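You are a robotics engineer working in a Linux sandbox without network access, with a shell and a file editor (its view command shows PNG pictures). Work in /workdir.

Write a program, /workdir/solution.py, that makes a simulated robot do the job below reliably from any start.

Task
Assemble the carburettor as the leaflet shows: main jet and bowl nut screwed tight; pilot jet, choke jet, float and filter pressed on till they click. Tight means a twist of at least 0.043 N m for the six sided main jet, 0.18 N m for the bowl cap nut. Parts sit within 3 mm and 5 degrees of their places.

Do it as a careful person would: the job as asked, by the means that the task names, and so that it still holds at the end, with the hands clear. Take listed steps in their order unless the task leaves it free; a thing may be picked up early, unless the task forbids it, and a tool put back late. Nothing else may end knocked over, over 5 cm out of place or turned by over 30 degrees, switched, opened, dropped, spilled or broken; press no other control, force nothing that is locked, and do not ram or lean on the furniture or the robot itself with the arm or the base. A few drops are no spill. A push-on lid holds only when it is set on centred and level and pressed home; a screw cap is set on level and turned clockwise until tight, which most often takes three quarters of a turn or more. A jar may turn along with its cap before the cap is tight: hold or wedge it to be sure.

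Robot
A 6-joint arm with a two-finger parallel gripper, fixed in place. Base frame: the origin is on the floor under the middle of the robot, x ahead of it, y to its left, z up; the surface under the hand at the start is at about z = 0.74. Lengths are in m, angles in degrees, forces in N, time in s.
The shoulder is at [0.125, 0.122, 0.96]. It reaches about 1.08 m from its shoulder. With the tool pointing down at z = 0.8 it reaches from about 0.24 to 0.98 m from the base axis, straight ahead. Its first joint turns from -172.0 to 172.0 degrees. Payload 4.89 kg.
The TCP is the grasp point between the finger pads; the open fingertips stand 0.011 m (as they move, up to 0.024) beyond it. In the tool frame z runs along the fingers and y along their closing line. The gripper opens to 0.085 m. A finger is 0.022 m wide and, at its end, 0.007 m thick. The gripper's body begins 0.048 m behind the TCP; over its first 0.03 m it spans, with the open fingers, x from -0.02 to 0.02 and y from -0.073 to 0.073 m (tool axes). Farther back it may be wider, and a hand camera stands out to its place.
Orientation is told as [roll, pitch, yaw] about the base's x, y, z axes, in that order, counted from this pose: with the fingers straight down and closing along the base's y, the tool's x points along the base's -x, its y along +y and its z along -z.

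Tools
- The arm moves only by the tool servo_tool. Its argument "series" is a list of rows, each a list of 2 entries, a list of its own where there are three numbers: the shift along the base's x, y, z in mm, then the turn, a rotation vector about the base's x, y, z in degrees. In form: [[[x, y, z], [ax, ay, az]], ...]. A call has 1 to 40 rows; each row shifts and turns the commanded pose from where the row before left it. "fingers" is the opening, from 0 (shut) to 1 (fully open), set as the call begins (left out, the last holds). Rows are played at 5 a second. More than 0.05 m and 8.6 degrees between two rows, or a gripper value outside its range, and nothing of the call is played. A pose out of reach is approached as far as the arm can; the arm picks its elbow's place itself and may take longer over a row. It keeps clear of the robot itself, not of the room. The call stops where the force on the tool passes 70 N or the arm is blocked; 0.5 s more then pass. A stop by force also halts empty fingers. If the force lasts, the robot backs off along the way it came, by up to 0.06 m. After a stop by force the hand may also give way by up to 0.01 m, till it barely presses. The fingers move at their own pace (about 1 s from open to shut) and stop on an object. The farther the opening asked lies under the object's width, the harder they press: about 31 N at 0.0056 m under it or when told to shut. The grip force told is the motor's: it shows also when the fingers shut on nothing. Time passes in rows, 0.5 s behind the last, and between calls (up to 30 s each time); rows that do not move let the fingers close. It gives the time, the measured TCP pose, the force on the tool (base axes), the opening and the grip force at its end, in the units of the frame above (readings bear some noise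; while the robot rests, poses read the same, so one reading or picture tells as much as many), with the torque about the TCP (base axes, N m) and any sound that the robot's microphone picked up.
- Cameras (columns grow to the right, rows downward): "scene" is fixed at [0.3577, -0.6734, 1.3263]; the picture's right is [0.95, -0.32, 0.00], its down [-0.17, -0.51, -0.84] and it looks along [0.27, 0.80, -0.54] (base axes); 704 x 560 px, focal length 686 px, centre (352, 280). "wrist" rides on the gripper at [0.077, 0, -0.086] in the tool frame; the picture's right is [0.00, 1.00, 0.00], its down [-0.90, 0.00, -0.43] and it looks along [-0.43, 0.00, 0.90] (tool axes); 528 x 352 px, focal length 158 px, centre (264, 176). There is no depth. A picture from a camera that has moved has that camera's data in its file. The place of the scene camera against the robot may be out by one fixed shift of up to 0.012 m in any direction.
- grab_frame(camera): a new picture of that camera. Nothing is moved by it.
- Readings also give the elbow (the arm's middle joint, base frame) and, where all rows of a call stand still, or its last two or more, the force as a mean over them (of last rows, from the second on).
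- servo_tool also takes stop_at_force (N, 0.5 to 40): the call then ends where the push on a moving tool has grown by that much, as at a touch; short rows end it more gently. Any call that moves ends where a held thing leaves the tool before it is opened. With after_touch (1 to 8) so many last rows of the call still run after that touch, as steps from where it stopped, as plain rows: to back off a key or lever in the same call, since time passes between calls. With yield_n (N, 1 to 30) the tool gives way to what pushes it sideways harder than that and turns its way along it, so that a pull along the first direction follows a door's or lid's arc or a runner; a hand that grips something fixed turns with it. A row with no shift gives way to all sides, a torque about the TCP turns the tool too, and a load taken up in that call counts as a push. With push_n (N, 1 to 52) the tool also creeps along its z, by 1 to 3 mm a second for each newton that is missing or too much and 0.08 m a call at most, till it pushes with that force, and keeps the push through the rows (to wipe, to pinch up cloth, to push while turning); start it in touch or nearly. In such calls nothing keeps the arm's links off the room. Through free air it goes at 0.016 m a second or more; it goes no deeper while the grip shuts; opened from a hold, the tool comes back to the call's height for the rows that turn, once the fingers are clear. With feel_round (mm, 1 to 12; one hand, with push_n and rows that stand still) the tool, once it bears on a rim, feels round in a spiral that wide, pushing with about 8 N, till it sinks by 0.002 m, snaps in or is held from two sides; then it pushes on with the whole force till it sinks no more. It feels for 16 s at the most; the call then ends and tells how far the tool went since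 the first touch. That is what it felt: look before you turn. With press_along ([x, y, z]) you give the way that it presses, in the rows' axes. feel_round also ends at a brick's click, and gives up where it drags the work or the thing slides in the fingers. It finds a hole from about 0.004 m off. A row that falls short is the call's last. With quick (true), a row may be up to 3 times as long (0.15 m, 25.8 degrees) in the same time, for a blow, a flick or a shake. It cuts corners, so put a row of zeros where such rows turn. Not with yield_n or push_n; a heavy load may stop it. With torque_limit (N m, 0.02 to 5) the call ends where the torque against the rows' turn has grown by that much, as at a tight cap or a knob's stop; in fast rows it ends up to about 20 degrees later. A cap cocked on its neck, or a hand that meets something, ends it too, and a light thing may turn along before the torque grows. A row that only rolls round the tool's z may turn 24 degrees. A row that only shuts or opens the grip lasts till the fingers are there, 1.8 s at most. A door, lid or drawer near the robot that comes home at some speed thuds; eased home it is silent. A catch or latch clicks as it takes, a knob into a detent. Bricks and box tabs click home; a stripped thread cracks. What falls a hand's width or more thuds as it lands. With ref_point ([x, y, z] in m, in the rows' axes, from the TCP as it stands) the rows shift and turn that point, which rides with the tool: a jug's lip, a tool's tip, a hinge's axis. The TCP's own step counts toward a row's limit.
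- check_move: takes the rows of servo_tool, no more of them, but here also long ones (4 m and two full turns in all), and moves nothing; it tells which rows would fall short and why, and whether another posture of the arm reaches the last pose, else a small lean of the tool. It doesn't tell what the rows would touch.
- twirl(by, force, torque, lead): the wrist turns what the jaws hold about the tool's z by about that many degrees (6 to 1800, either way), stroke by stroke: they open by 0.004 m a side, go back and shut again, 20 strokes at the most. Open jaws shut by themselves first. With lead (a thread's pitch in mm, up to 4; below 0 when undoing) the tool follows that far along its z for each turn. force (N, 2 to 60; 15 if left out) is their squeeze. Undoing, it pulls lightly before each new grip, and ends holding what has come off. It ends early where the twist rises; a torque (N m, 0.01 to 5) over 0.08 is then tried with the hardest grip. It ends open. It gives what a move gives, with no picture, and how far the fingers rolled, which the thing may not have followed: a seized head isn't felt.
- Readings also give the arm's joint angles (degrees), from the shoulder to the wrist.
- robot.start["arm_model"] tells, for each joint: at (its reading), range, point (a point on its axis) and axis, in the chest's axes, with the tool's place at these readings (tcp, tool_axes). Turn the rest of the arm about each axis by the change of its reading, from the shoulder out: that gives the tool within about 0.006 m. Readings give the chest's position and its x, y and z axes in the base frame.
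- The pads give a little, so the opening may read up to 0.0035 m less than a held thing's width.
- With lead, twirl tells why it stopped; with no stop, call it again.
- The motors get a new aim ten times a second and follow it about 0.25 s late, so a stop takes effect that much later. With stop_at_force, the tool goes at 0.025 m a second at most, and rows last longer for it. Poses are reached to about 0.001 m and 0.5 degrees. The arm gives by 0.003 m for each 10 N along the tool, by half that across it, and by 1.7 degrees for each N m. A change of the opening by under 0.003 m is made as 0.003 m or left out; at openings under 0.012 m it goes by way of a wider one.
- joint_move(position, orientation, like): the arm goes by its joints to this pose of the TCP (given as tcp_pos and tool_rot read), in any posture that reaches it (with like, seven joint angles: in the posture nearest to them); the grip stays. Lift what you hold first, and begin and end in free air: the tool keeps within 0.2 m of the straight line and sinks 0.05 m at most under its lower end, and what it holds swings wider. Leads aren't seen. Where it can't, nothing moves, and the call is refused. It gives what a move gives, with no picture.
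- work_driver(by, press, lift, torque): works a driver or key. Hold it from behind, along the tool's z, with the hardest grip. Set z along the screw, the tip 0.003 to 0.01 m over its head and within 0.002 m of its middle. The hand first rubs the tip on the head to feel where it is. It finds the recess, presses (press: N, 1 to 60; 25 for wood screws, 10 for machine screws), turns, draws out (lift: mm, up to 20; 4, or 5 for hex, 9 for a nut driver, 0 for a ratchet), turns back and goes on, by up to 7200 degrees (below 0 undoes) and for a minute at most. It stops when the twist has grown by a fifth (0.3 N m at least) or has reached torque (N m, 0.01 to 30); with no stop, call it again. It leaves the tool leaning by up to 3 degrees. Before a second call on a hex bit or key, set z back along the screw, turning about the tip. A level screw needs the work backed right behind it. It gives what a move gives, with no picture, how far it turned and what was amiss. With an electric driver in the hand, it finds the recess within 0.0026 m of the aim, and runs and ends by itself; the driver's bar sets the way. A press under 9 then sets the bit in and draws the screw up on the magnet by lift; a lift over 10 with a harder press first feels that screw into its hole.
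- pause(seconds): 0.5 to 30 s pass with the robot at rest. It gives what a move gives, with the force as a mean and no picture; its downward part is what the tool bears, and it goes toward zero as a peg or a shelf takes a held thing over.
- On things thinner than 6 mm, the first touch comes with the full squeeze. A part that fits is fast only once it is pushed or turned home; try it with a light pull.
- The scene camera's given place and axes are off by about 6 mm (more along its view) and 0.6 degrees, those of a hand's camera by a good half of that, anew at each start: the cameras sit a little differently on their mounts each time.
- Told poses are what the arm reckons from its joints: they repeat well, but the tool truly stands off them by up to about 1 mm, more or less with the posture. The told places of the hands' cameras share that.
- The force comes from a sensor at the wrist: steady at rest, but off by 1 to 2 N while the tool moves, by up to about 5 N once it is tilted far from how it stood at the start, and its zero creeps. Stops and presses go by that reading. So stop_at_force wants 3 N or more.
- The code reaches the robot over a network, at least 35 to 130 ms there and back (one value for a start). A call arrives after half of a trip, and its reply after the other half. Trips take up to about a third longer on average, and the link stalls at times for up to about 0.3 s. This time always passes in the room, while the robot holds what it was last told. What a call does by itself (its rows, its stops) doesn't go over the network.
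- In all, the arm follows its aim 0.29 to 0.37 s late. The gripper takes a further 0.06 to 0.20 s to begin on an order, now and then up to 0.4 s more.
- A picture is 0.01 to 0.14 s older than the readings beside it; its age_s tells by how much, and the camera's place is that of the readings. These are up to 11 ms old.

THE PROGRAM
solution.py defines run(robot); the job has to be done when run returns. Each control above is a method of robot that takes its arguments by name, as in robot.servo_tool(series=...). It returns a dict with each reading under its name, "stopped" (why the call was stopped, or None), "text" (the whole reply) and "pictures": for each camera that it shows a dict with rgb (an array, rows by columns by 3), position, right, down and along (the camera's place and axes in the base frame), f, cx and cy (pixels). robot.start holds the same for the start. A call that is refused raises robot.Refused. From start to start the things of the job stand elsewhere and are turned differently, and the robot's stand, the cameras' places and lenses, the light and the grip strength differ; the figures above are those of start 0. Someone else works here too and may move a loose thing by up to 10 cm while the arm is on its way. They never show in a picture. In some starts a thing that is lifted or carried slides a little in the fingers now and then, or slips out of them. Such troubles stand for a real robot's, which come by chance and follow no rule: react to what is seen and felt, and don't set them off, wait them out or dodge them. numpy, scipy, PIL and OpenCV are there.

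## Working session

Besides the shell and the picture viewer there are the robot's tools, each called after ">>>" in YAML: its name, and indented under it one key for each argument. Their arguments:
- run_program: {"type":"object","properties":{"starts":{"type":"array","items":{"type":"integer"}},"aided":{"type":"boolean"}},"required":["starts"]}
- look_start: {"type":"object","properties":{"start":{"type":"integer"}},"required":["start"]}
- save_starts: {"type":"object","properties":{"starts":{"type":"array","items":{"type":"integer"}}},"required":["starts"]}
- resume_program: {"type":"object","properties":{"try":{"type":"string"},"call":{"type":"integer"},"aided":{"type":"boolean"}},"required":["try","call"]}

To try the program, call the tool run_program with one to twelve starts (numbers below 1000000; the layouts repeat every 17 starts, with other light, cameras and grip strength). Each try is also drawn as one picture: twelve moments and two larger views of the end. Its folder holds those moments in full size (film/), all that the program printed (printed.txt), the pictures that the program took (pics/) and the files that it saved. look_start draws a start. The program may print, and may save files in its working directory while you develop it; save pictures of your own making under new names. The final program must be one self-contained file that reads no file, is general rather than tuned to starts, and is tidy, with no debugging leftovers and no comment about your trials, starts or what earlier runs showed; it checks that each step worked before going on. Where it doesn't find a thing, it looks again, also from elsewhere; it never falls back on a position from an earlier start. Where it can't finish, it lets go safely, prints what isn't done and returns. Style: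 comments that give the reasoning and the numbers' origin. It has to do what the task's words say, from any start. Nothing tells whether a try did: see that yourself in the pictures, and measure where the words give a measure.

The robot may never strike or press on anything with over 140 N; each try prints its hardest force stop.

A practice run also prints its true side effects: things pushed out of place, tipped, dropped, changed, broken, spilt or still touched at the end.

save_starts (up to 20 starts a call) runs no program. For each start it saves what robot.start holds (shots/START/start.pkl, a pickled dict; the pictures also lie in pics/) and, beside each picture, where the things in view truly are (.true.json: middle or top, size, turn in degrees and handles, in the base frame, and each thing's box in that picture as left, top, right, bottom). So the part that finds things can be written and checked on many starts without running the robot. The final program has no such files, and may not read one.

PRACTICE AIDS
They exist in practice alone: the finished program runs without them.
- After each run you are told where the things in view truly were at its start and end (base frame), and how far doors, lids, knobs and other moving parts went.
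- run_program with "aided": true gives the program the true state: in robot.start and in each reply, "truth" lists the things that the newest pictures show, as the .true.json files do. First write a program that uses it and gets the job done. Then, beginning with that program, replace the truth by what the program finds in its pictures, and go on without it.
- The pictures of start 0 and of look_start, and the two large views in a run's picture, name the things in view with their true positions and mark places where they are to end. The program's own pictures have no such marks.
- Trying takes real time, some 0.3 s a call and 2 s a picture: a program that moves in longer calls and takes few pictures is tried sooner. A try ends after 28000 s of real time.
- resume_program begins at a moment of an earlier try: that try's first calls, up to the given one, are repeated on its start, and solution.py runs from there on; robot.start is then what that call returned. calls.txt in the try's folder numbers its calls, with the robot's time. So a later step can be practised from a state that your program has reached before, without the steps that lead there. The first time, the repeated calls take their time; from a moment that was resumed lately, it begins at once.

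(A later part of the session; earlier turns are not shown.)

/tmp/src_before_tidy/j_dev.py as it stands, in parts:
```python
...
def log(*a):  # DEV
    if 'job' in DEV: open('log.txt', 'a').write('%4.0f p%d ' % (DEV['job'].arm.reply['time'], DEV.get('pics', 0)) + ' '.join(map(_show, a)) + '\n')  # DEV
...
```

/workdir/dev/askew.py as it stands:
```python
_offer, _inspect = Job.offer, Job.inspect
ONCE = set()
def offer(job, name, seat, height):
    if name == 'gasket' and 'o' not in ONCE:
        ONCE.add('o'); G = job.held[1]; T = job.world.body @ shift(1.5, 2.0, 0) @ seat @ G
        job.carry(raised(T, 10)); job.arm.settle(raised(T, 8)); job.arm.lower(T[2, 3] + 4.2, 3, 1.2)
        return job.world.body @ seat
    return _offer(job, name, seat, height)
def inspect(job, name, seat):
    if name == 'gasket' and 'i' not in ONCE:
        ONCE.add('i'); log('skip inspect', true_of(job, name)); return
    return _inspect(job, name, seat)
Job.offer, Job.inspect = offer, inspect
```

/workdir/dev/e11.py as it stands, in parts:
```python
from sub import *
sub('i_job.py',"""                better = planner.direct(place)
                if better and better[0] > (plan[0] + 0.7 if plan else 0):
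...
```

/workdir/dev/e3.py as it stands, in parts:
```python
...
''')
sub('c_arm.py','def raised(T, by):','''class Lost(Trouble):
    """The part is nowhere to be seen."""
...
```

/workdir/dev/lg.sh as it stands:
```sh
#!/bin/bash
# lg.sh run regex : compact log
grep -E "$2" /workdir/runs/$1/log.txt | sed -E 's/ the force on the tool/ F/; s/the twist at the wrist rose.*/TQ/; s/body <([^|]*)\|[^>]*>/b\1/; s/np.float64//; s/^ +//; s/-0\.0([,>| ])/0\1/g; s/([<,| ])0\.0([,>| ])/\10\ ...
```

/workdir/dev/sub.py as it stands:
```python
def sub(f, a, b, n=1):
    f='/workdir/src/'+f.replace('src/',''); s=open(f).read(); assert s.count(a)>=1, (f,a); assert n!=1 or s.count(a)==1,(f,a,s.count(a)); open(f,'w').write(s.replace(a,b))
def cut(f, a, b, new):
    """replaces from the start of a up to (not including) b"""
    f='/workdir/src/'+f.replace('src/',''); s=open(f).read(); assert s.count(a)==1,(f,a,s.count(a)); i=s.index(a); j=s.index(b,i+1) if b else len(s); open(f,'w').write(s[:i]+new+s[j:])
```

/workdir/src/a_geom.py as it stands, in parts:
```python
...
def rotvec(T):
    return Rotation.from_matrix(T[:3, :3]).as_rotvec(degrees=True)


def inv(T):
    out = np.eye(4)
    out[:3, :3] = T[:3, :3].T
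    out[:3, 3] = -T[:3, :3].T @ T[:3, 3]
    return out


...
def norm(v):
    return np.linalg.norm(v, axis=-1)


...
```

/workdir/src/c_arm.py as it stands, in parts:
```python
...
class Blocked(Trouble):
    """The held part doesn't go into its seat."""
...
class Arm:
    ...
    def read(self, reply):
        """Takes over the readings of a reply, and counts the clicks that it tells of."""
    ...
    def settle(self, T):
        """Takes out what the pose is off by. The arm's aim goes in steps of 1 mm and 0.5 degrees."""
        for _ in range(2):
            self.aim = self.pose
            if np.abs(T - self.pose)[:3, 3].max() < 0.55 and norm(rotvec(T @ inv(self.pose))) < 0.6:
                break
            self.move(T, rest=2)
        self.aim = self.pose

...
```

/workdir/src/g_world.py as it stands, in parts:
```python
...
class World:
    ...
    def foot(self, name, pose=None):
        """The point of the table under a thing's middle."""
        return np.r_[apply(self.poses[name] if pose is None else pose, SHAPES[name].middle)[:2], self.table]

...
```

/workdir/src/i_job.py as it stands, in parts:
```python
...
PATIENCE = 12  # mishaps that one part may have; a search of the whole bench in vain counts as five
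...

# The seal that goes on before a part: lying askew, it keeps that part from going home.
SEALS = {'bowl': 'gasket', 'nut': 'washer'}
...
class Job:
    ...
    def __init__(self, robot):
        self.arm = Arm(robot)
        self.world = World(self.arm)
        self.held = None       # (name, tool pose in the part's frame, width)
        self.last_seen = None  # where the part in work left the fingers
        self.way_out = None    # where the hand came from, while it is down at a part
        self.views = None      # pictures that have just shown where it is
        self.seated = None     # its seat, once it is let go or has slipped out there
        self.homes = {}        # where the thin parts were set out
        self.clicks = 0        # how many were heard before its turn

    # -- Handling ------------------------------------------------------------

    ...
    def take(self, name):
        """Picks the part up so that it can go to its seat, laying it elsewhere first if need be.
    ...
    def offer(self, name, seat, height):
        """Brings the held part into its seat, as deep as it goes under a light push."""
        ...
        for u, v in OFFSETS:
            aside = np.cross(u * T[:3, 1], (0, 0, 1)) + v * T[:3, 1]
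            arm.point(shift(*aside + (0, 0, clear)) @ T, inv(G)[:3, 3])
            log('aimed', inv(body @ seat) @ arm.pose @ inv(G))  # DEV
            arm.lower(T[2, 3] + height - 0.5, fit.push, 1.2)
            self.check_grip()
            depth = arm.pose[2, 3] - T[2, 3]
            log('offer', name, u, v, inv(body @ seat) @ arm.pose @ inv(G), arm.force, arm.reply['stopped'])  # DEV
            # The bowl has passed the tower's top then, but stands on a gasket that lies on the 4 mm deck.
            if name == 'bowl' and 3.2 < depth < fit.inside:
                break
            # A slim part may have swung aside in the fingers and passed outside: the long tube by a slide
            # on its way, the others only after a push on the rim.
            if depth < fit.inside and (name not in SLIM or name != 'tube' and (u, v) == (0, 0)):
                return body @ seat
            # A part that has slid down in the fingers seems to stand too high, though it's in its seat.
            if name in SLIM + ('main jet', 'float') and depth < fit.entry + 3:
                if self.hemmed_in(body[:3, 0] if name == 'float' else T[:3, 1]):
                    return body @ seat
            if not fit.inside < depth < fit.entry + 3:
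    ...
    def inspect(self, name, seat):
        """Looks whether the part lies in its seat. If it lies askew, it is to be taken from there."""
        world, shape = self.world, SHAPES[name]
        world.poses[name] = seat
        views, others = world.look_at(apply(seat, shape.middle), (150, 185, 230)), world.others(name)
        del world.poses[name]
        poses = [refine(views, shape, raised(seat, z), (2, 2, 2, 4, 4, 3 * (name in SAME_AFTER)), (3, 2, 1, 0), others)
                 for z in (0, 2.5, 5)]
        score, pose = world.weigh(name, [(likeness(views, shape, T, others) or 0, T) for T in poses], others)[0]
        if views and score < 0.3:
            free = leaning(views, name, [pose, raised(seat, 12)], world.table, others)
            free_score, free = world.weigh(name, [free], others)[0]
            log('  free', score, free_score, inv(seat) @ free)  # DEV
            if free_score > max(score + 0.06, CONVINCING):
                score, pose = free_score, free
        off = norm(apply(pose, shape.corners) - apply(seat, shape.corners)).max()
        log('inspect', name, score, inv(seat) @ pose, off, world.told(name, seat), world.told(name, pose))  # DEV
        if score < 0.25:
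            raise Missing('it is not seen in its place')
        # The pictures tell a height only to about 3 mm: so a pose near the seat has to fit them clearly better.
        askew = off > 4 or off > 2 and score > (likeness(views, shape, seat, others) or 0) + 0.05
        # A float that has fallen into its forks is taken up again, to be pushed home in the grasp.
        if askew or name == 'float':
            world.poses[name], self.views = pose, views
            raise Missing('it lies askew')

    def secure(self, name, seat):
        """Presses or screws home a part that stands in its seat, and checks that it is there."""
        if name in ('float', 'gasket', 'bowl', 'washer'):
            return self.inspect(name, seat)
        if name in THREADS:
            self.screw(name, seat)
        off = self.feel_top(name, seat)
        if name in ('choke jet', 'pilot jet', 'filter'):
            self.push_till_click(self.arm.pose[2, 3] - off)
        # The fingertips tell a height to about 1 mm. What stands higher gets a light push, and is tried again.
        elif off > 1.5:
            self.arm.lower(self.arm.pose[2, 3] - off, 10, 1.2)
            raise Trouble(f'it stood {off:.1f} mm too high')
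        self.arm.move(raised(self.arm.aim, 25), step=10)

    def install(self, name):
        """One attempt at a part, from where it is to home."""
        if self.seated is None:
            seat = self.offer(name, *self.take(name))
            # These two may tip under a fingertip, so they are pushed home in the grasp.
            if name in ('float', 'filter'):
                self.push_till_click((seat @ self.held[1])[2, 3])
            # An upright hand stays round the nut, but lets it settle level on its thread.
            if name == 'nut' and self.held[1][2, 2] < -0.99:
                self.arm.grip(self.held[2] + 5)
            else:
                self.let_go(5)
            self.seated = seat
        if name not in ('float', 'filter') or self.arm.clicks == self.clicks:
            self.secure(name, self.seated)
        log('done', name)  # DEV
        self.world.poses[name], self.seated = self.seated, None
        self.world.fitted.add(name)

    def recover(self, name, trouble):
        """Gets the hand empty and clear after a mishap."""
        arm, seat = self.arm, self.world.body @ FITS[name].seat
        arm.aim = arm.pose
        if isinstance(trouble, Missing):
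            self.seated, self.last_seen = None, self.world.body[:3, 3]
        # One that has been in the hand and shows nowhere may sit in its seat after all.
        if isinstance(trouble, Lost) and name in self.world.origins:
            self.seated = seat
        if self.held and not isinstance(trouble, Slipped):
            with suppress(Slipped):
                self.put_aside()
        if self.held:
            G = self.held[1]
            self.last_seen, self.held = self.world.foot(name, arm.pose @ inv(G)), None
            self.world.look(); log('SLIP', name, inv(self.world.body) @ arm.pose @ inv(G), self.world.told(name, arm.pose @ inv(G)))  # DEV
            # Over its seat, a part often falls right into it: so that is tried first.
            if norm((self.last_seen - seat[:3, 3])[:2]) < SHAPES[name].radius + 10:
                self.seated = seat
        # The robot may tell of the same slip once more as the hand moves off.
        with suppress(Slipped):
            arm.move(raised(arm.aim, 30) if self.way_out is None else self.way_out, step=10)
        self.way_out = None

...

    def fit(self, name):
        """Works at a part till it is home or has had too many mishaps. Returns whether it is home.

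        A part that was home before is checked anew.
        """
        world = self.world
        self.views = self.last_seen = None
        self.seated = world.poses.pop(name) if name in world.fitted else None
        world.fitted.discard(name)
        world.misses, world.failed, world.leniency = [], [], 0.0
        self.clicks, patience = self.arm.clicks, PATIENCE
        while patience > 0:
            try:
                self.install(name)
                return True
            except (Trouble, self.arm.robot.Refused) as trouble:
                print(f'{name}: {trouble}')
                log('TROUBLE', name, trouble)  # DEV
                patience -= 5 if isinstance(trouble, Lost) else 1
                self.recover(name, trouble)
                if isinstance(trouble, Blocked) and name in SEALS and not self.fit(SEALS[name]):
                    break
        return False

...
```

>>> run_program:
  starts: [152,153,154,155,156,157,158,159,160,161,162,163]
  aided: true

```text
start 152: the program ran to its end; ended at 1031 s after 435 calls; force stops 0; side effects: none; picture: runs/057_start152/film.png
truly, at the start (base frame, m): emulsion tube middle [0.638, -0.005, 0.756], turned -116.0 degrees; bowl gasket middle [0.608, -0.194, 0.755], turned -94.0 degrees; drilled float bowl middle [0.755, -0.205, 0.756], turned 157.0 degrees; fibre washer middle [0.685, 0.112, 0.758], turned -83.0 degrees; pilot jet middle [0.805, 0.009, 0.744], turned 2.0 degrees; choke jet middle [0.75, 0.244, 0.745], turned -8.0 degrees; six sided main jet middle [0.757, 0.161, 0.744], turned 79.0 degrees; twin float middle [0.581, 0.027, 0.749], turned 76.0 degrees; bowl cap nut middle [0.575, -0.08, 0.751], turned 65.0 degrees; fuel filter middle [0.651, -0.301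, 0.751], turned 61.0 degrees; ribbed board middle [0.608, -0.194, 0.747], turned -94.0 degrees; jet block middle [0.655, 0.153, 0.748], turned -83.0 degrees; peg block middle [0.74, -0.31, 0.748], turned -90.0 degrees
truly, at the end (base frame, m): bowl gasket middle [0.7, -0.04, 0.821], turned -90.0 degrees; drilled float bowl middle [0.7, -0.04, 0.837], turned -90.0 degrees; bowl cap nut middle [0.7, -0.04, 0.866], turned -119.0 degrees; fuel filter middle [0.726, -0.09, 0.84], turned -60.0 degrees; carburettor leaflet middle [0.966, -0.078, 0.873], turned -90.0 degrees; ribbed board middle [0.608, -0.194, 0.747], turned -94.0 degrees; peg block middle [0.74, -0.31, 0.748], turned -90.0 degrees; jet block middle [0.655, 0.153, 0.748], turned -83.0 degrees; fifteen amp fuse middle [0.707, -0.44, 0.759], turned -90.0 degrees; ten amp fuse middle [0.653, -0.44, 0.759], turned -90.0 degrees; twenty amp fuse middle [0.707, -0.47, 0.759], turned -90.0 degrees; thirty amp fuse middle [0.653, -0.47, 0.759], turned -90.0 degrees; slotted block middle [0.68, -0.485, 0.748], turned -90.0 degrees; fifteen amp fuse middle [0.707, -0.5, 0.759], turned -90.0 degrees
nut: it slipped out of the fingers
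The carburettor is assembled.

start 153: the program ran to its end; ended at 1034 s after 414 calls; force stops 0; side effects: none; picture: runs/057_start153/film.png
truly, at the start (base frame, m): float needle middle [0.62, -0.171, 0.748], turned 69.0 degrees; emulsion tube middle [0.758, -0.099, 0.756], turned -44.0 degrees; bowl gasket middle [0.638, -0.255, 0.755], turned -113.0 degrees; drilled float bowl middle [0.547, -0.055, 0.756], turned 2.0 degrees; fibre washer middle [0.638, 0.097, 0.758], turned -92.0 degrees; pilot jet middle [0.654, -0.159, 0.744], turned -40.0 degrees; choke jet middle [0.608, -0.018, 0.745], turned -142.0 degrees; six sided main jet middle [0.716, 0.134, 0.744], turned -11.0 degrees; twin float middle [0.741, 0.241, 0.749], turned 53.0 degrees; bowl cap nut middle [0.725, -0.173, 0.751], turned -139.0 degrees; fuel filter middle [0.623, -0.07, 0.751], turned -137.0 degrees
truly, at the end (base frame, m): bowl gasket middle [0.7, -0.04, 0.821], turned -90.0 degrees; drilled float bowl middle [0.7, -0.04, 0.837], turned 90.0 degrees; fibre washer middle [0.7, -0.04, 0.854], turned -106.0 degrees; bowl cap nut middle [0.7, -0.04, 0.866], turned -150.0 degrees; fuel filter middle [0.726, -0.09, 0.84], turned -44.0 degrees; carburettor leaflet middle [0.904, 0.05, 0.873], turned -91.0 degrees; ribbed board middle [0.638, -0.255, 0.747], turned -113.0 degrees; peg block middle [0.74, -0.31, 0.748], turned -90.0 degrees; jet block middle [0.614, 0.143, 0.748], turned -92.0 degrees
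The carburettor is assembled.

start 154: the program ran to its end; ended at 1042 s after 426 calls; force stops 0; side effects: none; picture: runs/057_start154/film.png
truly, at the start (base frame, m): float needle middle [0.796, 0.18, 0.748], turned 136.0 degrees; emulsion tube middle [0.833, 0.175, 0.756], turned 50.0 degrees; bowl gasket middle [0.668, -0.132, 0.755], turned -79.0 degrees; drilled float bowl middle [0.767, -0.065, 0.756], turned -55.0 degrees; fibre washer middle [0.653, 0.259, 0.758], turned -73.0 degrees; pilot jet middle [0.824, 0.082, 0.744], turned 16.0 degrees; choke jet middle [0.637, 0.052, 0.745], turned 177.0 degrees; six sided main jet middle [0.831, 0.002, 0.744], turned 63.0 degrees; twin float middle [0.537, 0.122, 0.749], turned 82.0 degrees; bowl cap nut middle [0.564, -0.031, 0.751], turned 45.0 degrees; fuel filter middle [0.555, -0.199, 0.751], turned -131.0 degrees; ribbed board middle [0.668, -0.132, 0.747], turned -79.0 degrees; peg block middle [0.74, -0.21, 0.748], turned -90.0 degrees; ten amp fuse middle [0.653, -0.34, 0.759], turned -90.0 degrees
truly, at the end (base frame, m): bowl gasket middle [0.7, 0.06, 0.821], turned -90.0 degrees; drilled float bowl middle [0.7, 0.061, 0.837], turned -90.0 degrees; bowl cap nut middle [0.7, 0.06, 0.866], turned 47.0 degrees; fuel filter middle [0.726, 0.01, 0.84], turned -105.0 degrees; ribbed board middle [0.668, -0.132, 0.747], turned -79.0 degrees; peg block middle [0.74, -0.21, 0.748], turned -90.0 degrees; carburettor leaflet middle [0.967, 0.148, 0.873], turned -92.0 degrees; jet block middle [0.616, 0.295, 0.748], turned -73.0 degrees; fifteen amp fuse middle [0.707, -0.34, 0.759], turned -90.0 degrees; ten amp fuse middle [0.653, -0.34, 0.759], turned -90.0 degrees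; twenty amp fuse middle [0.707, -0.37, 0.759], turned -90.0 degrees; thirty amp fuse middle [0.653, -0.37, 0.759], turned -90.0 degrees; slotted block middle [0.68, -0.385, 0.748], turned -90.0 degrees; fifteen amp fuse middle [0.707, -0.4, 0.759], turned -90.0 degrees; ten amp fuse middle [0.653, -0.4, 0.759], turned -90.0 degrees
The carburettor is assembled.

start 155: the program ran to its end; ended at 1064 s after 492 calls; force stops 0; side effects: none; picture: runs/057_start155/film.png
truly, at the start (base frame, m): emulsion tube middle [0.799, 0.244, 0.756], turned 70.0 degrees; bowl gasket middle [0.736, -0.092, 0.755], turned -104.0 degrees; drilled float bowl middle [0.572, -0.117, 0.756], turned -155.0 degrees; fibre washer middle [0.677, 0.214, 0.758], turned -99.0 degrees; pilot jet middle [0.855, 0.047, 0.744], turned 99.0 degrees; choke jet middle [0.662, 0.147, 0.745], turned -87.0 degrees; six sided main jet middle [0.658, -0.03, 0.744], turned -72.0 degrees; twin float middle [0.772, 0.373, 0.749], turned 65.0 degrees; bowl cap nut middle [0.646, 0.102, 0.751], turned 28.0 degrees; fuel filter middle [0.834, -0.054, 0.751], turned 135.0 degrees; ten amp fuse middle [0.703, -0.34, 0.759], turned -90.0 degrees; thirty amp fuse middle [0.703, -0.37, 0.759], turned -90.0 degrees
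truly, at the end (base frame, m): bowl gasket middle [0.749, 0.06, 0.821], turned -90.0 degrees; drilled float bowl middle [0.75, 0.06, 0.837], turned -89.0 degrees; bowl cap nut middle [0.75, 0.06, 0.866], turned 48.0 degrees; fuel filter middle [0.776, 0.01, 0.84], turned -74.0 degrees; ribbed board middle [0.736, -0.092, 0.747], turned -104.0 degrees; carburettor leaflet middle [1.021, 0.082, 0.873], turned -76.0 degrees; peg block middle [0.79, -0.21, 0.748], turned -90.0 degrees; jet block middle [0.659, 0.262, 0.748], turned -99.0 degrees; fifteen amp fuse middle [0.757, -0.34, 0.759], turned -90.0 degrees; ten amp fuse middle [0.703, -0.34, 0.759], turned -90.0 degrees; twenty amp fuse middle [0.757, -0.37, 0.759], turned -90.0 degrees; thirty amp fuse middle [0.703, -0.37, 0.759], turned -90.0 degrees; slotted block middle [0.73, -0.385, 0.748], turned -90.0 degrees; fifteen amp fuse middle [0.757, -0.4, 0.759], turned -90.0 degrees; ten amp fuse middle [0.703, -0.4, 0.759], turned -90.0 degrees
gasket: it lies askew
gasket: the fingers did not close on it
gasket: it was not found on the bench
The carburettor is assembled.

start 156: the program ran to its end; ended at 1022 s after 418 calls; force stops 0; side effects: none; picture: runs/057_start156/film.png
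truly, at the start (base frame, m): float needle middle [0.606, -0.033, 0.748], turned -65.0 degrees; emulsion tube middle [0.789, -0.114, 0.756], turned -12.0 degrees; bowl gasket middle [0.55, -0.119, 0.755], turned -101.0 degrees; drilled float bowl middle [0.758, -0.212, 0.756], turned -109.0 degrees; fibre washer middle [0.66, 0.069, 0.758], turned -95.0 degrees; pilot jet middle [0.778, 0.138, 0.744], turned 49.0 degrees; choke jet middle [0.753, 0.062, 0.745], turned 164.0 degrees; six sided main jet middle [0.81, -0.067, 0.744], turned 180.0 degrees; twin float middle [0.533, 0.072, 0.749], turned 100.0 degrees; bowl cap nut middle [0.595, -0.33, 0.751], turned 46.0 degrees; fuel filter middle [0.639, -0.298, 0.751], turned 171.0 degrees; ribbed board middle [0.55, -0.119, 0.747], turned -101.0 degrees; peg block middle [0.687, -0.312, 0.748], turned -110.0 degrees; ten amp fuse middle [0.653, -0.44, 0.759], turned -90.0 degrees; thirty amp fuse middle [0.653, -0.47, 0.759], turned -90.0 degrees; fifteen amp fuse middle [0.707, -0.44, 0.759], turned -90.0 degrees
truly, at the end (base frame, m): bowl gasket middle [0.7, -0.04, 0.821], turned -90.0 degrees; drilled float bowl middle [0.7, -0.04, 0.837], turned -90.0 degrees; fibre washer middle [0.7, -0.04, 0.854], turned -109.0 degrees; bowl cap nut middle [0.7, -0.04, 0.866], turned 89.0 degrees; fuel filter middle [0.726, -0.09, 0.84], turned -161.0 degrees; carburettor leaflet middle [0.947, -0.122, 0.873], turned -91.0 degrees; ribbed board middle [0.55, -0.119, 0.747], turned -101.0 degrees; peg block middle [0.687, -0.312, 0.748], turned -110.0 degrees; jet block middle [0.64, 0.116, 0.748], turned -95.0 degrees; fifteen amp fuse middle [0.707, -0.44, 0.759], turned -90.0 degrees; ten amp fuse middle [0.653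, -0.44, 0.759], turned -90.0 degrees; twenty amp fuse middle [0.707, -0.47, 0.759], turned -90.0 degrees; thirty amp fuse middle [0.653, -0.47, 0.759], turned -90.0 degrees; slotted block middle [0.68, -0.485, 0.748], turned -90.0 degrees; fifteen amp fuse middle [0.707, -0.5, 0.759], turned -90.0 degrees; ten amp fuse middle [0.653, -0.5, 0.759], turned -90.0 degrees
The carburettor is assembled.

start 157: the program ran to its end; ended at 994 s after 420 calls; force stops 0; side effects: none; picture: runs/057_start157/film.png
truly, at the start (base frame, m): float needle middle [0.463, 0.003, 0.748], turned 76.0 degrees; emulsion tube middle [0.471, 0.149, 0.756], turned -100.0 degrees; bowl gasket middle [0.557, -0.122, 0.755], turned -62.0 degrees; drilled float bowl middle [0.664, -0.09, 0.756], turned 77.0 degrees; fibre washer middle [0.642, 0.173, 0.758], turned -91.0 degrees; pilot jet middle [0.755, 0.311, 0.744], turned -99.0 degrees; choke jet middle [0.555, 0.1, 0.745], turned 41.0 degrees; six sided main jet middle [0.603, 0.319, 0.744], turned -116.0 degrees; twin float middle [0.717, 0.211, 0.749], turned -35.0 degrees; bowl cap nut middle [0.834, -0.171, 0.751], turned 145.0 degrees; fuel filter middle [0.523, -0.191, 0.751], turned 0.0 degrees; ten amp fuse middle [0.603, -0.34, 0.759], turned -90.0 degrees; thirty amp fuse middle [0.603, -0.37, 0.759], turned -90.0 degrees; ten amp fuse middle [0.603, -0.4, 0.759], turned -90.0 degrees; fifteen amp fuse middle [0.657, -0.34, 0.759], turned -90.0 degrees; twenty amp fuse middle [0.657, -0.37, 0.759], turned -90.0 degrees
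truly, at the end (base frame, m): bowl gasket middle [0.65, 0.06, 0.821], turned -90.0 degrees; drilled float bowl middle [0.65, 0.06, 0.837], turned 91.0 degrees; bowl cap nut middle [0.65, 0.06, 0.866], turned 152.0 degrees; fuel filter middle [0.676, 0.01, 0.84], turned -54.0 degrees; ribbed board middle [0.557, -0.122, 0.747], turned -62.0 degrees; carburettor leaflet middle [0.922, 0.114, 0.873], turned -92.0 degrees; peg block middle [0.69, -0.21, 0.748], turned -90.0 degrees; jet block middle [0.616, 0.22, 0.748], turned -91.0 degrees; fifteen amp fuse middle [0.657, -0.34, 0.759], turned -90.0 degrees; ten amp fuse middle [0.603, -0.34, 0.759], turned -90.0 degrees; twenty amp fuse middle [0.657, -0.37, 0.759], turned -90.0 degrees; thirty amp fuse middle [0.603, -0.37, 0.759], turned -90.0 degrees; slotted block middle [0.63, -0.385, 0.748], turned -90.0 degrees; fifteen amp fuse middle [0.657, -0.4, 0.759], turned -90.0 degrees
bowl: it was moved
washer: it slipped out of the fingers
The carburettor is assembled.

start 158: the program ran to its end; ended at 998 s after 408 calls; force stops 0; side effects: none; picture: runs/057_start158/film.png
truly, at the start (base frame, m): emulsion tube middle [0.729, 0.017, 0.756], turned 70.0 degrees; bowl gasket middle [0.541, -0.14, 0.755], turned -99.0 degrees; drilled float bowl middle [0.73, -0.211, 0.756], turned 101.0 degrees; fibre washer middle [0.608, 0.15, 0.758], turned -84.0 degrees; pilot jet middle [0.496, 0.044, 0.744], turned 86.0 degrees; choke jet middle [0.527, 0.017, 0.745], turned -107.0 degrees; six sided main jet middle [0.571, 0.269, 0.744], turned -148.0 degrees; twin float middle [0.753, 0.197, 0.749], turned -84.0 degrees; bowl cap nut middle [0.5, -0.279, 0.751], turned 23.0 degrees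; fuel filter middle [0.621, -0.299, 0.751], turned 125.0 degrees; ribbed board middle [0.541, -0.14, 0.747], turned -99.0 degrees
truly, at the end (base frame, m): bowl gasket middle [0.65, -0.04, 0.821], turned -90.0 degrees; drilled float bowl middle [0.65, -0.04, 0.837], turned 91.0 degrees; fibre washer middle [0.65, -0.04, 0.854], turned -98.0 degrees; bowl cap nut middle [0.65, -0.04, 0.866], turned 29.0 degrees; fuel filter middle [0.676, -0.09, 0.84], turned -104.0 degrees; ribbed board middle [0.541, -0.14, 0.747], turned -99.0 degrees; carburettor leaflet middle [0.919, 0.006, 0.873], turned -87.0 degrees; peg block middle [0.673, -0.342, 0.748], turned -86.0 degrees; jet block middle [0.578, 0.192, 0.748], turned -84.0 degrees; fifteen amp fuse middle [0.657, -0.44, 0.759], turned -90.0 degrees; ten amp fuse middle [0.603, -0.44, 0.759], turned -90.0 degrees; twenty amp fuse middle [0.657, -0.47, 0.759], turned -90.0 degrees; thirty amp fuse middle [0.603, -0.47, 0.759], turned -90.0 degrees; slotted block middle [0.63, -0.485, 0.748], turned -90.0 degrees; fifteen amp fuse middle [0.657, -0.5, 0.759], turned -90.0 degrees; ten amp fuse middle [0.603, -0.5, 0.759], turned -90.0 degrees
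choke jet: it slipped out of the fingers
The carburettor is assembled.

start 159: the program ran to its end; ended at 968 s after 390 calls; force stops 0; side effects: none; picture: runs/057_start159/film.png
truly, at the start (base frame, m): emulsion tube middle [0.603, 0.069, 0.756], turned -5.0 degrees; bowl gasket middle [0.659, -0.33, 0.755], turned -99.0 degrees; drilled float bowl middle [0.598, -0.136, 0.756], turned -129.0 degrees; fibre washer middle [0.746, 0.048, 0.758], turned -93.0 degrees; pilot jet middle [0.844, -0.181, 0.744], turned -98.0 degrees; choke jet middle [0.695, -0.045, 0.745], turned -145.0 degrees; six sided main jet middle [0.68, -0.006, 0.744], turned -102.0 degrees; twin float middle [0.841, 0.01, 0.749], turned -139.0 degrees; bowl cap nut middle [0.6, -0.405, 0.751], turned -43.0 degrees; fuel filter middle [0.819, -0.505, 0.751], turned 171.0 degrees; ribbed board middle [0.659, -0.33, 0.747], turned -99.0 degrees
truly, at the end (base frame, m): bowl gasket middle [0.75, -0.14, 0.821], turned -90.0 degrees; drilled float bowl middle [0.75, -0.14, 0.837], turned -90.0 degrees; bowl cap nut middle [0.75, -0.14, 0.866], turned -50.0 degrees; fuel filter middle [0.776, -0.19, 0.84], turned -106.0 degrees; ribbed board middle [0.659, -0.33, 0.747], turned -99.0 degrees; carburettor leaflet middle [1.016, -0.16, 0.873], turned -87.0 degrees; peg block middle [0.79, -0.41, 0.748], turned -90.0 degrees; jet block middle [0.723, 0.094, 0.748], turned -93.0 degrees; fifteen amp fuse middle [0.757, -0.54, 0.759], turned -90.0 degrees; ten amp fuse middle [0.703, -0.54, 0.759], turned -90.0 degrees; twenty amp fuse middle [0.757, -0.57, 0.759], turned -90.0 degrees; thirty amp fuse middle [0.703, -0.57, 0.759], turned -90.0 degrees; slotted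 block middle [0.73, -0.585, 0.748], turned -90.0 degrees; fifteen amp fuse middle [0.757, -0.6, 0.759], turned -90.0 degrees; ten amp fuse middle [0.703, -0.6, 0.759], turned -90.0 degrees
The carburettor is assembled.

start 160: the program ran to its end; ended at 1017 s after 403 calls; force stops 0; side effects: none; picture: runs/057_start160/film.png
truly, at the start (base frame, m): emulsion tube middle [0.612, 0.034, 0.756], turned -22.0 degrees; bowl gasket middle [0.621, -0.232, 0.755], turned -109.0 degrees; drilled float bowl middle [0.764, -0.23, 0.756], turned 2.0 degrees; fibre washer middle [0.764, 0.066, 0.758], turned -64.0 degrees; pilot jet middle [0.82, 0.042, 0.744], turned 71.0 degrees; choke jet middle [0.601, -0.012, 0.745], turned -141.0 degrees; six sided main jet middle [0.841, 0.004, 0.744], turned 115.0 degrees; twin float middle [0.637, -0.136, 0.749], turned 45.0 degrees; bowl cap nut middle [0.59, -0.364, 0.751], turned -26.0 degrees; fuel filter middle [0.832, -0.099, 0.751], turned 141.0 degrees; ribbed board middle [0.621, -0.232, 0.747], turned -109.0 degrees
truly, at the end (base frame, m): bowl gasket middle [0.75, -0.09, 0.821], turned -90.0 degrees; drilled float bowl middle [0.75, -0.09, 0.837], turned 90.0 degrees; bowl cap nut middle [0.75, -0.09, 0.866], turned -29.0 degrees; fuel filter middle [0.776, -0.14, 0.84], turned -57.0 degrees; carburettor leaflet middle [0.983, -0.014, 0.873], turned -91.0 degrees; ribbed board middle [0.621, -0.232, 0.747], turned -109.0 degrees; peg block middle [0.79, -0.36, 0.748], turned -90.0 degrees; jet block middle [0.722, 0.096, 0.748], turned -64.0 degrees; fifteen amp fuse middle [0.757, -0.49, 0.759], turned -90.0 degrees; ten amp fuse middle [0.703, -0.49, 0.759], turned -90.0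 degrees; slotted block middle [0.73, -0.535, 0.748], turned -90.0 degrees
The carburettor is assembled.

start 161: the program ran to its end; ended at 1080 s after 488 calls; force stops 0; side effects: none; picture: runs/057_start161/film.png
truly, at the start (base frame, m): float needle middle [0.408, 0.174, 0.748], turned 118.0 degrees; emulsion tube middle [0.702, 0.057, 0.756], turned -37.0 degrees; bowl gasket middle [0.647, -0.185, 0.755], turned -100.0 degrees; drilled float bowl middle [0.773, -0.302, 0.756], turned 99.0 degrees; fibre washer middle [0.547, 0.071, 0.758], turned -75.0 degrees; pilot jet middle [0.681, 0.211, 0.744], turned 85.0 degrees; choke jet middle [0.522, -0.158, 0.745], turned 151.0 degrees; six sided main jet middle [0.704, -0.042, 0.744], turned 67.0 degrees; twin float middle [0.627, 0.119, 0.749], turned 88.0 degrees; bowl cap nut middle [0.579, -0.306, 0.751], turned 130.0 degrees; fuel filter middle [0.413, -0.123, 0.751], turned 15.0 degrees; ribbed board middle [0.647, -0.185, 0.747], turned -100.0 degrees; peg block middle [0.64, -0.31, 0.748], turned -90.0 degrees; jet block middle [0.512, 0.108, 0.748], turned -75.0 degrees
truly, at the end (base frame, m): emulsion tube middle [0.6, -0.04, 0.849], turned -40.0 degrees; bowl gasket middle [0.661, 0.12, 0.741], turned -180.0 degrees; drilled float bowl middle [0.661, 0.12, 0.757], turned 0.0 degrees; fibre washer middle [0.547, 0.071, 0.758], turned -75.0 degrees; pilot jet middle [0.579, -0.027, 0.835], turned 175.0 degrees; choke jet middle [0.579, -0.053, 0.835], turned -132.0 degrees; six sided main jet middle [0.6, -0.04, 0.867], turned -16.0 degrees; twin float middle [0.606, -0.04, 0.838], turned -90.0 degrees; bowl cap nut middle [0.579, -0.306, 0.751], turned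 130.0 degrees; fuel filter middle [0.413, -0.123, 0.751], turned 15.0 degrees; ribbed board middle [0.647, -0.185, 0.747], turned -100.0 degrees; jet block middle [0.512, 0.108, 0.748], turned -75.0 degrees; carburettor leaflet middle [0.88, 0.016, 0.873], turned -99.0 degrees; peg block middle [0.64, -0.31, 0.748], turned -90.0 degrees
bowl: it does not go into its place
gasket: it is not seen in its place
gasket: it was not found on the bench
gasket: it is not seen in its place
gasket: it was not found on the bench
Not fitted: gasket, bowl, washer, nut, filter

start 162: the program ran to its end; ended at 960 s after 407 calls; force stops 0; side effects: none; picture: runs/057_start162/film.png
truly, at the start (base frame, m): emulsion tube middle [0.52, -0.043, 0.756], turned 52.0 degrees; bowl gasket middle [0.606, -0.153, 0.755], turned -76.0 degrees; drilled float bowl middle [0.765, -0.163, 0.756], turned 115.0 degrees; fibre washer middle [0.606, 0.037, 0.758], turned -121.0 degrees; pilot jet middle [0.604, 0.208, 0.744], turned -66.0 degrees; choke jet middle [0.699, -0.188, 0.745], turned 61.0 degrees; six sided main jet middle [0.753, 0.293, 0.744], turned 84.0 degrees; twin float middle [0.604, 0.272, 0.749], turned 106.0 degrees; bowl cap nut middle [0.535, -0.135, 0.751], turned -116.0 degrees; fuel filter middle [0.69, -0.247, 0.751], turned -152.0 degrees; ribbed board middle [0.606, -0.153, 0.747], turned -76.0 degrees; ten amp fuse middle [0.653, -0.44, 0.759], turned -90.0 degrees; thirty amp fuse middle [0.653, -0.47, 0.759], turned -90.0 degrees; fifteen amp fuse middle [0.707, -0.44, 0.759], turned -90.0 degrees; peg block middle [0.74, -0.31, 0.748], turned -90.0 degrees; ten amp fuse middle [0.653, -0.5, 0.759], turned -90.0 degrees
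truly, at the end (base frame, m): bowl gasket middle [0.7, -0.04, 0.821], turned -90.0 degrees; drilled float bowl middle [0.7, -0.04, 0.837], turned 90.0 degrees; bowl cap nut middle [0.7, -0.04, 0.866], turned -90.0 degrees; fuel filter middle [0.726, -0.09, 0.84], turned -62.0 degrees; ribbed board middle [0.606, -0.153, 0.747], turned -76.0 degrees; peg block middle [0.74, -0.31, 0.748], turned -90.0 degrees; carburettor leaflet middle [0.98, 0.015, 0.873], turned -101.0 degrees; jet block middle [0.608, 0.088, 0.748], turned -121.0 degrees; fifteen amp fuse middle [0.707, -0.44, 0.759], turned -90.0 degrees; ten amp fuse middle [0.653, -0.44, 0.759], turned -90.0 degrees; twenty amp fuse middle [0.707, -0.47, 0.759], turned -90.0 degrees; thirty amp fuse middle [0.653, -0.47, 0.759], turned -90.0 degrees; slotted block middle [0.68, -0.485, 0.748], turned -90.0 degrees; fifteen amp fuse middle [0.707, -0.5, 0.759], turned -90.0 degrees; ten amp fuse middle [0.653, -0.5, 0.759], turned -90.0 degrees
The carburettor is assembled.

start 163: the program ran to its end; ended at 1035 s after 407 calls; force stops 0; side effects: none; picture: runs/057_start163/film.png
truly, at the start (base frame, m): float needle middle [0.574, -0.187, 0.748], turned -95.0 degrees; emulsion tube middle [0.592, -0.031, 0.756], turned 61.0 degrees; bowl gasket middle [0.59, -0.279, 0.755], turned -101.0 degrees; drilled float bowl middle [0.495, -0.051, 0.756], turned 28.0 degrees; fibre washer middle [0.702, 0.069, 0.758], turned -56.0 degrees; pilot jet middle [0.573, -0.071, 0.744], turned -107.0 degrees; choke jet middle [0.737, -0.084, 0.745], turned -61.0 degrees; six sided main jet middle [0.563, -0.156, 0.744], turned -28.0 degrees; twin float middle [0.525, 0.227, 0.749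], turned -156.0 degrees; bowl cap nut middle [0.659, -0.293, 0.751], turned 81.0 degrees; fuel filter middle [0.457, -0.136, 0.751], turned -173.0 degrees; jet block middle [0.656, 0.092, 0.748], turned -56.0 degrees
truly, at the end (base frame, m): bowl gasket middle [0.65, -0.09, 0.821], turned -90.0 degrees; drilled float bowl middle [0.65, -0.09, 0.837], turned 90.0 degrees; bowl cap nut middle [0.65, -0.09, 0.866], turned 91.0 degrees; fuel filter middle [0.676, -0.14, 0.84], turned -59.0 degrees; ribbed board middle [0.59, -0.279, 0.747], turned -101.0 degrees; peg block middle [0.69, -0.36, 0.748], turned -90.0 degrees; carburettor leaflet middle [0.92, 0.0, 0.873], turned -92.0 degrees; jet block middle [0.656, 0.092, 0.748], turned -56.0 degrees
The carburettor is assembled.
```

```bash
cd /workdir; for s in 161 155; do echo == $s; dev/lg.sh 057_start$s '.' 175 | sed -n '/done float/,$p' | grep -v 'rim\|last look' | head -32; done; grep -h -A1 "offer tube" runs/057*/log.txt | grep hemmed | awk '{print $4}' | sort | uniq -c
```

```text
== 161
654 p57 done float
662 p59   see gasket [0.69, 0.3, 0.17, 0.17]
662 p59 plan gasket <46.4,-145.9,14.0|0,0,79.9> ((3.6), 0) TRUE -0.6,0.7,-0.4 tilt 0
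675 p60 at part <0.2,0.4,2.8|0,-0.1,0> None
691 p60 grip gasket 68.00 2.30
694 p61 lifted TRUE -0.6,0.7,-0.5 tilt 0
702 p62 hover gasket b0.1,0,-0.2 TRUE -0.2,0.4,-0.6 tilt 0
705 p62 aimed <-0.2,-0.3,6.4|0.1,-0.2,0.4>
707 p62 offer gasket 0.00 0 <0,-0.2,0.6|0.1,-0.2,0.4> -0.6,-0.1,0 None
715 p64 inspect gasket 0.39 <-0.3,-0.3,0.9|0.7,0.2,0.7> 1.69 TRUE -0.7,0,-0.2 tilt 0 TRUE -0.4,-0.3,-1.1 tilt 0
715 p64 done gasket
723 p66   see bowl [0.67, 0.38, 0.25, 0.19]
723 p66 plan bowl <171.6,-263.2,0|0,0,99.2> ((4.4), 0) TRUE -0.2,0.5,-0.2 tilt 0
735 p67 at part <0.3,0.5,-0.3|0.1,-0.1,0.2> None
737 p67 grip bowl 58.00 27.50
739 p68 lifted TRUE -0.4,0.5,-0.3 tilt 0
746 p69 hover bowl b0.1,-0.1,0 TRUE -1.2,0.5,-3.8 tilt 0
750 p69 aimed <0.1,0,55.8|0.4,0.9,0.1>
761 p69 offer bowl 0.00 0 <-0.1,0.1,4.1|0.1,0.5,0> -0.8,-0.2,-0.2  F
761 p69 TROUBLE bowl it does not go into its place
774 p69 laid bowl 5.30
785 p71   free 0.11 0.21 <-2.8,0.6,-6.2|-2.3,3.0,0.5>
785 p71 inspect gasket 0.11 <-1.2,0.4,-0.9|3.4,0.7,0.1> 3.46 TRUE 60.3,160.0,-80.2 tilt 0 TRUE 59.9,158.8,-79.3 tilt 0
785 p71 TROUBLE gasket it is not seen in its place
828 p79   see gasket []
927 p107   see gasket []
927 p107 TROUBLE gasket it was not found on the bench
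935 p109   free 0.06 0.16 <-0.7,2.9,9.6|0.7,-12.3,0.8>
935 p109 inspect gasket 0.06 <1.4,2.1,3.6|1.2,-1.6,0.1> 5.65 TRUE 60.3,160.0,-80.4 tilt 0 TRUE 62.4,158.6,-84.0 tilt 0
935 p109 TROUBLE gasket it is not seen in its place
980 p117   see gasket []
1076 p145   see gasket []
== 155
498 p45 done float
505 p47   see gasket [0.67, 0.35, 0.25, 0.18]
505 p47 plan gasket <-14.7,-151.9,14.0|0,0,75.6> ((3.6), 0) TRUE 0,-0.7,0.4 tilt 0
516 p48 at part <0.3,0.7,2.5|0.4,0,0> None
531 p48 grip gasket 68.00 3.30
534 p49 lifted TRUE -0.3,-0.4,0.2 tilt 0
541 p50 hover gasket b-0.1,0,0 TRUE -0.4,0.2,0 tilt 1
544 p50 aimed <-0.9,0.1,6.6|-0.2,0.1,0.1>
546 p50 offer gasket 0.00 0 <-1.1,0,-0.1|-0.2,0.1,0.1> 1.0,0.8,2.5 None
555 p52 inspect gasket 0.37 <-1.3,-0.2,1.8|-1.5,-3.4,0.1> 4.52 TRUE -0.1,0.3,2.4 tilt 4 TRUE 0.1,-1.0,0.6 tilt 4
555 p52 TROUBLE gasket it lies askew
557 p52 plan gasket <-0.3,1.3,81.8|-3.8,-1.6,-89.8> ((4.0), 2) TRUE 0.1,-1.0,0.6 tilt 4
568 p53 at part <-0.4,-0.3,0.4|0.2,-0.1,0> None
617 p53 grip gasket 63.50 1.00
618 p53 TROUBLE gasket the fingers did not close on it
634 p57   see gasket []
659 p63   see gasket []
693 p73 LAG <-1.2,-1.5,-1.7|-0.3,-0.1,0.3> 1.3,0.5,-0.1 False
744 p91   see gasket []
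744 p91 TROUBLE gasket it was not found on the bench
752 p93 inspect gasket 0.41 <0.1,0.8,1.0|-0.4,0.6,-0.2> 1.77 TRUE -1.2,-0.7,0.4 tilt 0 TRUE -0.4,-0.8,-0.6 tilt 0
752 p93 done gasket
760 p95   see bowl [0.66, 0.34, 0.21, 0.21]
760 p95 plan bowl <-178.9,-177.0,0|0,0,24.8> ((4.4), 0) TRUE 0,0.0,0.6 tilt 0
770 p96 at part <-0.3,-0.3,0.3|0.5,0.1,0> None
772 p96 grip bowl 58.00 41.70
774 p97 lifted TRUE -0.3,-0.1,0.5 tilt 1
781 p98 hover bowl b-0.3,-0.2,0 TRUE 0,0,0 tilt 1
786 p98 aimed <0,0,54.5|-0.4,0.4,0.1>
797 p98 offer bowl 0.00 0 <0.5,0.1,0.1|-0.3,0.3,0.1> -0.3,0.7,2.0 None
805 p100 inspect bowl 0.60 <0.2,0.4,0.2|-0.2,-0.3,0.1> 0.77 TRUE 0.1,-0.5,0.1 tilt 0 TRUE -0.4,-0.4,-0.1 tilt 0
805 p100 done bowl
      1 False
     12 True
```

```bash
cd /workdir && cat > dev/t61.py <<'E'
import glob,re,numpy as np,sys,collections
R=collections.defaultdict(list)
for r in sorted(glob.glob('runs/05[23467]*/log.txt')+glob.glob('runs/048*/log.txt')):
    L=open(r).read().split('\n'); seen=set()
    for i,l in enumerate(L):
        m=re.search(r'offer ([a-z ]+) \S+ \S+ <(\S+)\|',l)
        if m and m.group(1) not in seen:
            seen.add(m.group(1)); a=re.search(r'aimed <(\S+)\|',L[i-1])
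            if a:
                ins=next((x for x in L[i:i+4] if 'inspect' in x),''); t=re.search(r'tilt (\d+)',ins)
                R[m.group(1)].append([*map(float,a.group(1).split(',')[:2]),*map(float,m.group(2).split(',')),int(t.group(1)) if t else 0])
for n,X in R.items():
    X=np.array(X); print(n,len(X),'aimed',np.percentile(abs(X[:,:2]).max(1),[50,80,90,100]).round(2),'offer',np.percentile(abs(X[:,2:4]).max(1),[50,80,90,100]).round(2))
X=np.array(R['gasket']); print(X[np.argsort(-abs(X[:,2:4]).max(1))][:14]); print(X[X[:,5]>0]); print(X.mean(0))
E
python3 dev/t61.py; grep -h -B3 -A3 "hemmed False" runs/057*/log.txt | cut -c1-140
```

```text
choke jet 66 aimed [0.2 0.6 0.8 1. ] offer [0.3  0.5  0.65 1.2 ]
pilot jet 66 aimed [0.1 0.4 0.6 0.9] offer [0.3 0.4 0.5 0.7]
needle 66 aimed [0.1 0.2 0.8 1.2] offer [0.2 0.4 0.5 0.8]
tube 66 aimed [0.1 0.2 0.2 0.8] offer [0.3 0.4 0.5 2.3]
main jet 63 aimed [0.3  0.66 0.88 1.1 ] offer [0.4 0.5 0.5 0.8]
float 63 aimed [0.2  0.5  0.78 0.9 ] offer [0.4 0.6 0.7 1.1]
gasket 63 aimed [0.4 0.5 0.6 0.9] offer [0.3 0.5 0.5 1.1]
bowl 62 aimed [0.1  0.2  0.39 1.  ] offer [0.4 0.5 0.7 1. ]
washer 59 aimed [0.2 0.6 0.7 0.9] offer [0.3  0.5  0.52 0.8 ]
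nut 60 aimed [0.1  0.2  0.41 1.1 ] offer [0.4 0.5 0.7 1.3]
filter 60 aimed [0.1  0.2  0.21 1.  ] offer [0.4 0.5 0.6 0.8]
[[-0.9  0.1 -1.1 -0.  -0.1  4. ]
 [ 0.1  0.6  0.3  0.7 -0.4  0. ]
 [ 0.3 -0.3  0.6 -0.1 -0.2  0. ]
 [-0.5  0.2 -0.6 -0.  -0.4  4. ]
 [-0.1 -0.6 -0.1 -0.5 -0.6  0. ]
 [ 0.5  0.5  0.5  0.4 -0.6  0. ]
 [ 0.4 -0.5  0.4 -0.5  0.3  0. ]
 [-0.6 -0.5 -0.5 -0.3 -0.9  0. ]
 [ 0.2  0.3  0.3  0.5 -0.2  0. ]
 [ 0.2 -0.5  0.3 -0.5 -0.5  0. ]
 [-0.7 -0.3 -0.5 -0.3 -0.2  0. ]
 [-0.3 -0.2 -0.5  0.   0.3  0. ]
 [-0.1  0.5 -0.   0.5  0.2  0. ]
 [ 0.3 -0.5  0.5 -0.2  0.   0. ]]
[[-0.5  0.2 -0.6 -0.  -0.4  4. ]
 [-0.9  0.1 -1.1 -0.  -0.1  4. ]]
[-0.03174603 -0.02063492 -0.01111111  0.04444444 -0.04444444  0.12698413]
1003 p84 hover filter body <0.1,-0.5,0.1|0.0,-0.0,0.0> TRUE -0.8,0.2,-1.4 tilt 0
1007 p84 aimed <-0.2,0.0,14.4|0.3,0.8,0.2>
1009 p84 offer filter 0.00 0 <-0.8,0.2,10.3|0.3,0.8,0.2> 1.3,1.4,0.9  the force on the tool
1014 p84 hemmed False
1017 p84 aimed <-0.9,0.1,15.1|-0.1,0.5,-0.3>
1021 p84 offer filter -1.00 0 <-1.1,0.2,1.3|-0.1,0.7,-0.3> 1.5,0.6,6.4 None
1026 p84 hemmed True
--
 381 p43 hover tube body <0.1,-0.0,-0.1|0.0,-0.0,0.1> TRUE -0.1,0.1,-0.1 tilt 0
 384 p43 aimed <-0.0,-0.1,29.0|0.2,-0.5,0.3>
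 386 p43 offer tube 0.00 0 <0.2,-0.3,25.2|0.2,-0.4,0.3> -0.2,-0.1,0.1  the force on the tool
 390 p43 hemmed False
 398 p43 aimed <-1.3,-0.0,28.6|-0.2,-0.1,-0.2>
 403 p43 offer tube -1.00 0 <-0.2,-0.5,5.7|-0.3,-0.3,-0.2> 0.1,0.2,-0.3 None
 409 p43 hemmed True
--
 572 p49 hover float body <0.5,0.1,0.0|-0.0,0.0,0.2> TRUE 0.7,-0.5,-0.1 tilt 0
 579 p49 aimed <0.1,-0.1,9.2|-0.1,0.1,0.2>
 581 p49 offer float 0.00 0 <0.3,-0.6,3.4|-0.1,0.1,0.2> -0.5,0.5,-0.2  the force on the tool
 587 p49 hemmed False
 592 p49 aimed <0.1,-1.1,8.9|1.1,-0.2,0.2>
 594 p49 offer float -1.00 0 <0.1,-0.8,1.3|1.2,-0.2,0.2> -0.3,0.6,3.9 None
 597 p49 push 18 -0.12 1
--
 990 p84 hover filter body <0.4,0.1,0.0|0.0,-0.0,-0.0> TRUE -0.0,-0.5,0.4 tilt 0
 994 p84 aimed <-0.0,-0.1,14.6|-0.4,-0.6,0.2>
 996 p84 offer filter 0.00 0 <-0.2,-0.5,10.0|-0.4,-0.5,0.2> 0.6,-0.1,0.6  the force on the tool
1000 p84 hemmed False
1006 p84 aimed <-1.1,-0.0,15.0|-0.7,-0.1,-0.2>
1009 p84 offer filter -1.00 0 <-0.7,-0.8,1.0|-0.7,0.0,-0.1> 1.1,-1.3,3.3 None
1014 p84 hemmed True
--
 964 p93 hover filter body <-0.0,0.1,0.1|0.0,0.0,-0.1> TRUE 0.3,-0.8,0.2 tilt 1
 966 p93 aimed <-0.2,0.0,14.5|-0.1,0.0,-0.0>
 968 p93 offer filter 0.00 0 <-0.5,0.3,11.1|-0.1,0.3,-0.1> 0.4,0.3,-2.0  the force on the tool
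 972 p93 hemmed False
 978 p93 aimed <-1.0,0.1,14.8|0.4,-0.5,-0.1>
 981 p93 offer filter -1.00 0 <-0.4,0.5,1.0|0.4,-0.4,-0.1> -0.8,1.3,3.4 None
 987 p93 hemmed True
```

```bash
cd /workdir && cat > /tmp/e.py <<'E'
exec(open('/workdir/dev/sub.py').read())
f='i_job.py'
cut(f,"            # The bowl has passed the tower's top then","            # A slim part may have swung","")
sub(f,"""        self.clicks = 0        # how many were heard before its turn
""","""        self.clicks = 0        # how many were heard before its turn
        self.askew = 0         # how often it has been seen to lie askew in its seat
""")
sub(f,"""            world.poses[name], self.views = pose, views
""","""            world.poses[name], self.views = pose, views
            self.askew += 1
""")
sub(f,"""            seat = self.offer(name, *self.take(name))
""","""            seat, height = self.take(name)
            if name in SEALS and self.askew > 1:
                raise Blocked('something under it keeps it askew')
            seat = self.offer(name, seat, height)
""")
sub(f,"        if name in ('float', 'gasket', 'bowl', 'washer'):\n","        if name in SEEN:\n")
sub(f,"# The seal that goes on before a part","""# Parts whose place is checked by sight. The others are felt with the fingertips.
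SEEN = ('float', 'gasket', 'bowl', 'washer')

# The seal that goes on before a part""")
sub(f,"""        # One that has been in the hand and shows nowhere may sit in its seat after all.
        if isinstance(trouble, Lost) and name in self.world.origins:
            self.seated = seat
""","""        # One that has been in the hand and shows nowhere may sit in its seat after all.
        elif isinstance(trouble, Lost) and name in self.world.origins:
            self.seated = seat
        # So may one that lay askew there, once the fingers have touched it.
        elif self.askew and name in self.world.poses and norm((self.world.foot(name) - seat[:3, 3])[:2]) < 10:
            self.seated = seat
""")
sub(f,"    def fit(self, name):\n","    def fit(self, name, patience=PATIENCE):\n")
sub(f,"        self.clicks, patience = self.arm.clicks, PATIENCE\n","        self.clicks, self.askew = self.arm.clicks, 0\n")
sub(f,"""                if isinstance(trouble, Blocked) and name in SEALS and not self.fit(SEALS[name]):
                    break
""","""                if isinstance(trouble, Blocked) and name in SEALS:
                    return self.fit(SEALS[name]) and self.fit(name, patience)
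""")
f='c_arm.py'
sub(f,'''        """Takes out what the pose is off by. The arm's aim goes in steps of 1 mm and 0.5 degrees."""
        for _ in range(2):
''','''        """Takes out what the pose is off by. The arm's aim goes in steps of 1 mm and 0.5 degrees,
        so half a step is left, or half its diagonal."""
        for left in (0.55, 0.55, 0.72, 0.72):
''')
sub(f,".max() < 0.55 and norm(rotvec(T @ inv(self.pose))) < 0.6:",".max() < left and norm(rotvec(T @ inv(self.pose))) < 1.1 * left:")
E
python3 /tmp/e.py; sed -n '/def install/,/def put_aside/p' src/i_job.py | grep -v 'DEV$'; echo 054_start136 > dev/resume.txt; ./build.sh src/[a-j]_*.py dev/askew.py
```

```text
    def install(self, name):
        """One attempt at a part, from where it is to home."""
        if self.seated is None:
            seat, height = self.take(name)
            if name in SEALS and self.askew > 1:
                raise Blocked('something under it keeps it askew')
            seat = self.offer(name, seat, height)
            # These two may tip under a fingertip, so they are pushed home in the grasp.
            if name in ('float', 'filter'):
                self.push_till_click((seat @ self.held[1])[2, 3])
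            # An upright hand stays round the nut, but lets it settle level on its thread.
            if name == 'nut' and self.held[1][2, 2] < -0.99:
                self.arm.grip(self.held[2] + 5)
            else:
                self.let_go(5)
            self.seated = seat
        if name not in ('float', 'filter') or self.arm.clicks == self.clicks:
            self.secure(name, self.seated)
        self.world.poses[name], self.seated = self.seated, None
        self.world.fitted.add(name)

    def recover(self, name, trouble):
        """Gets the hand empty and clear after a mishap."""
        arm, seat = self.arm, self.world.body @ FITS[name].seat
        arm.aim = arm.pose
        if isinstance(trouble, Missing):
            self.seated, self.last_seen = None, self.world.body[:3, 3]
        # One that has been in the hand and shows nowhere may sit in its seat after all.
        elif isinstance(trouble, Lost) and name in self.world.origins:
            self.seated = seat
        # So may one that lay askew there, once the fingers have touched it.
        elif self.askew and name in self.world.poses and norm((self.world.foot(name) - seat[:3, 3])[:2]) < 10:
            self.seated = seat
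        if self.held and not isinstance(trouble, Slipped):
            with suppress(Slipped):
                self.put_aside()
        if self.held:
            G = self.held[1]
            self.last_seen, self.held = self.world.foot(name, arm.pose @ inv(G)), None
            # Over its seat, a part often falls right into it: so that is tried first.
            if norm((self.last_seen - seat[:3, 3])[:2]) < SHAPES[name].radius + 10:
                self.seated = seat
        # The robot may tell of the same slip once more as the hand moves off.
        with suppress(Slipped):
            arm.move(raised(arm.aim, 30) if self.way_out is None else self.way_out, step=10)
        self.way_out = None

    def put_aside(self):
```

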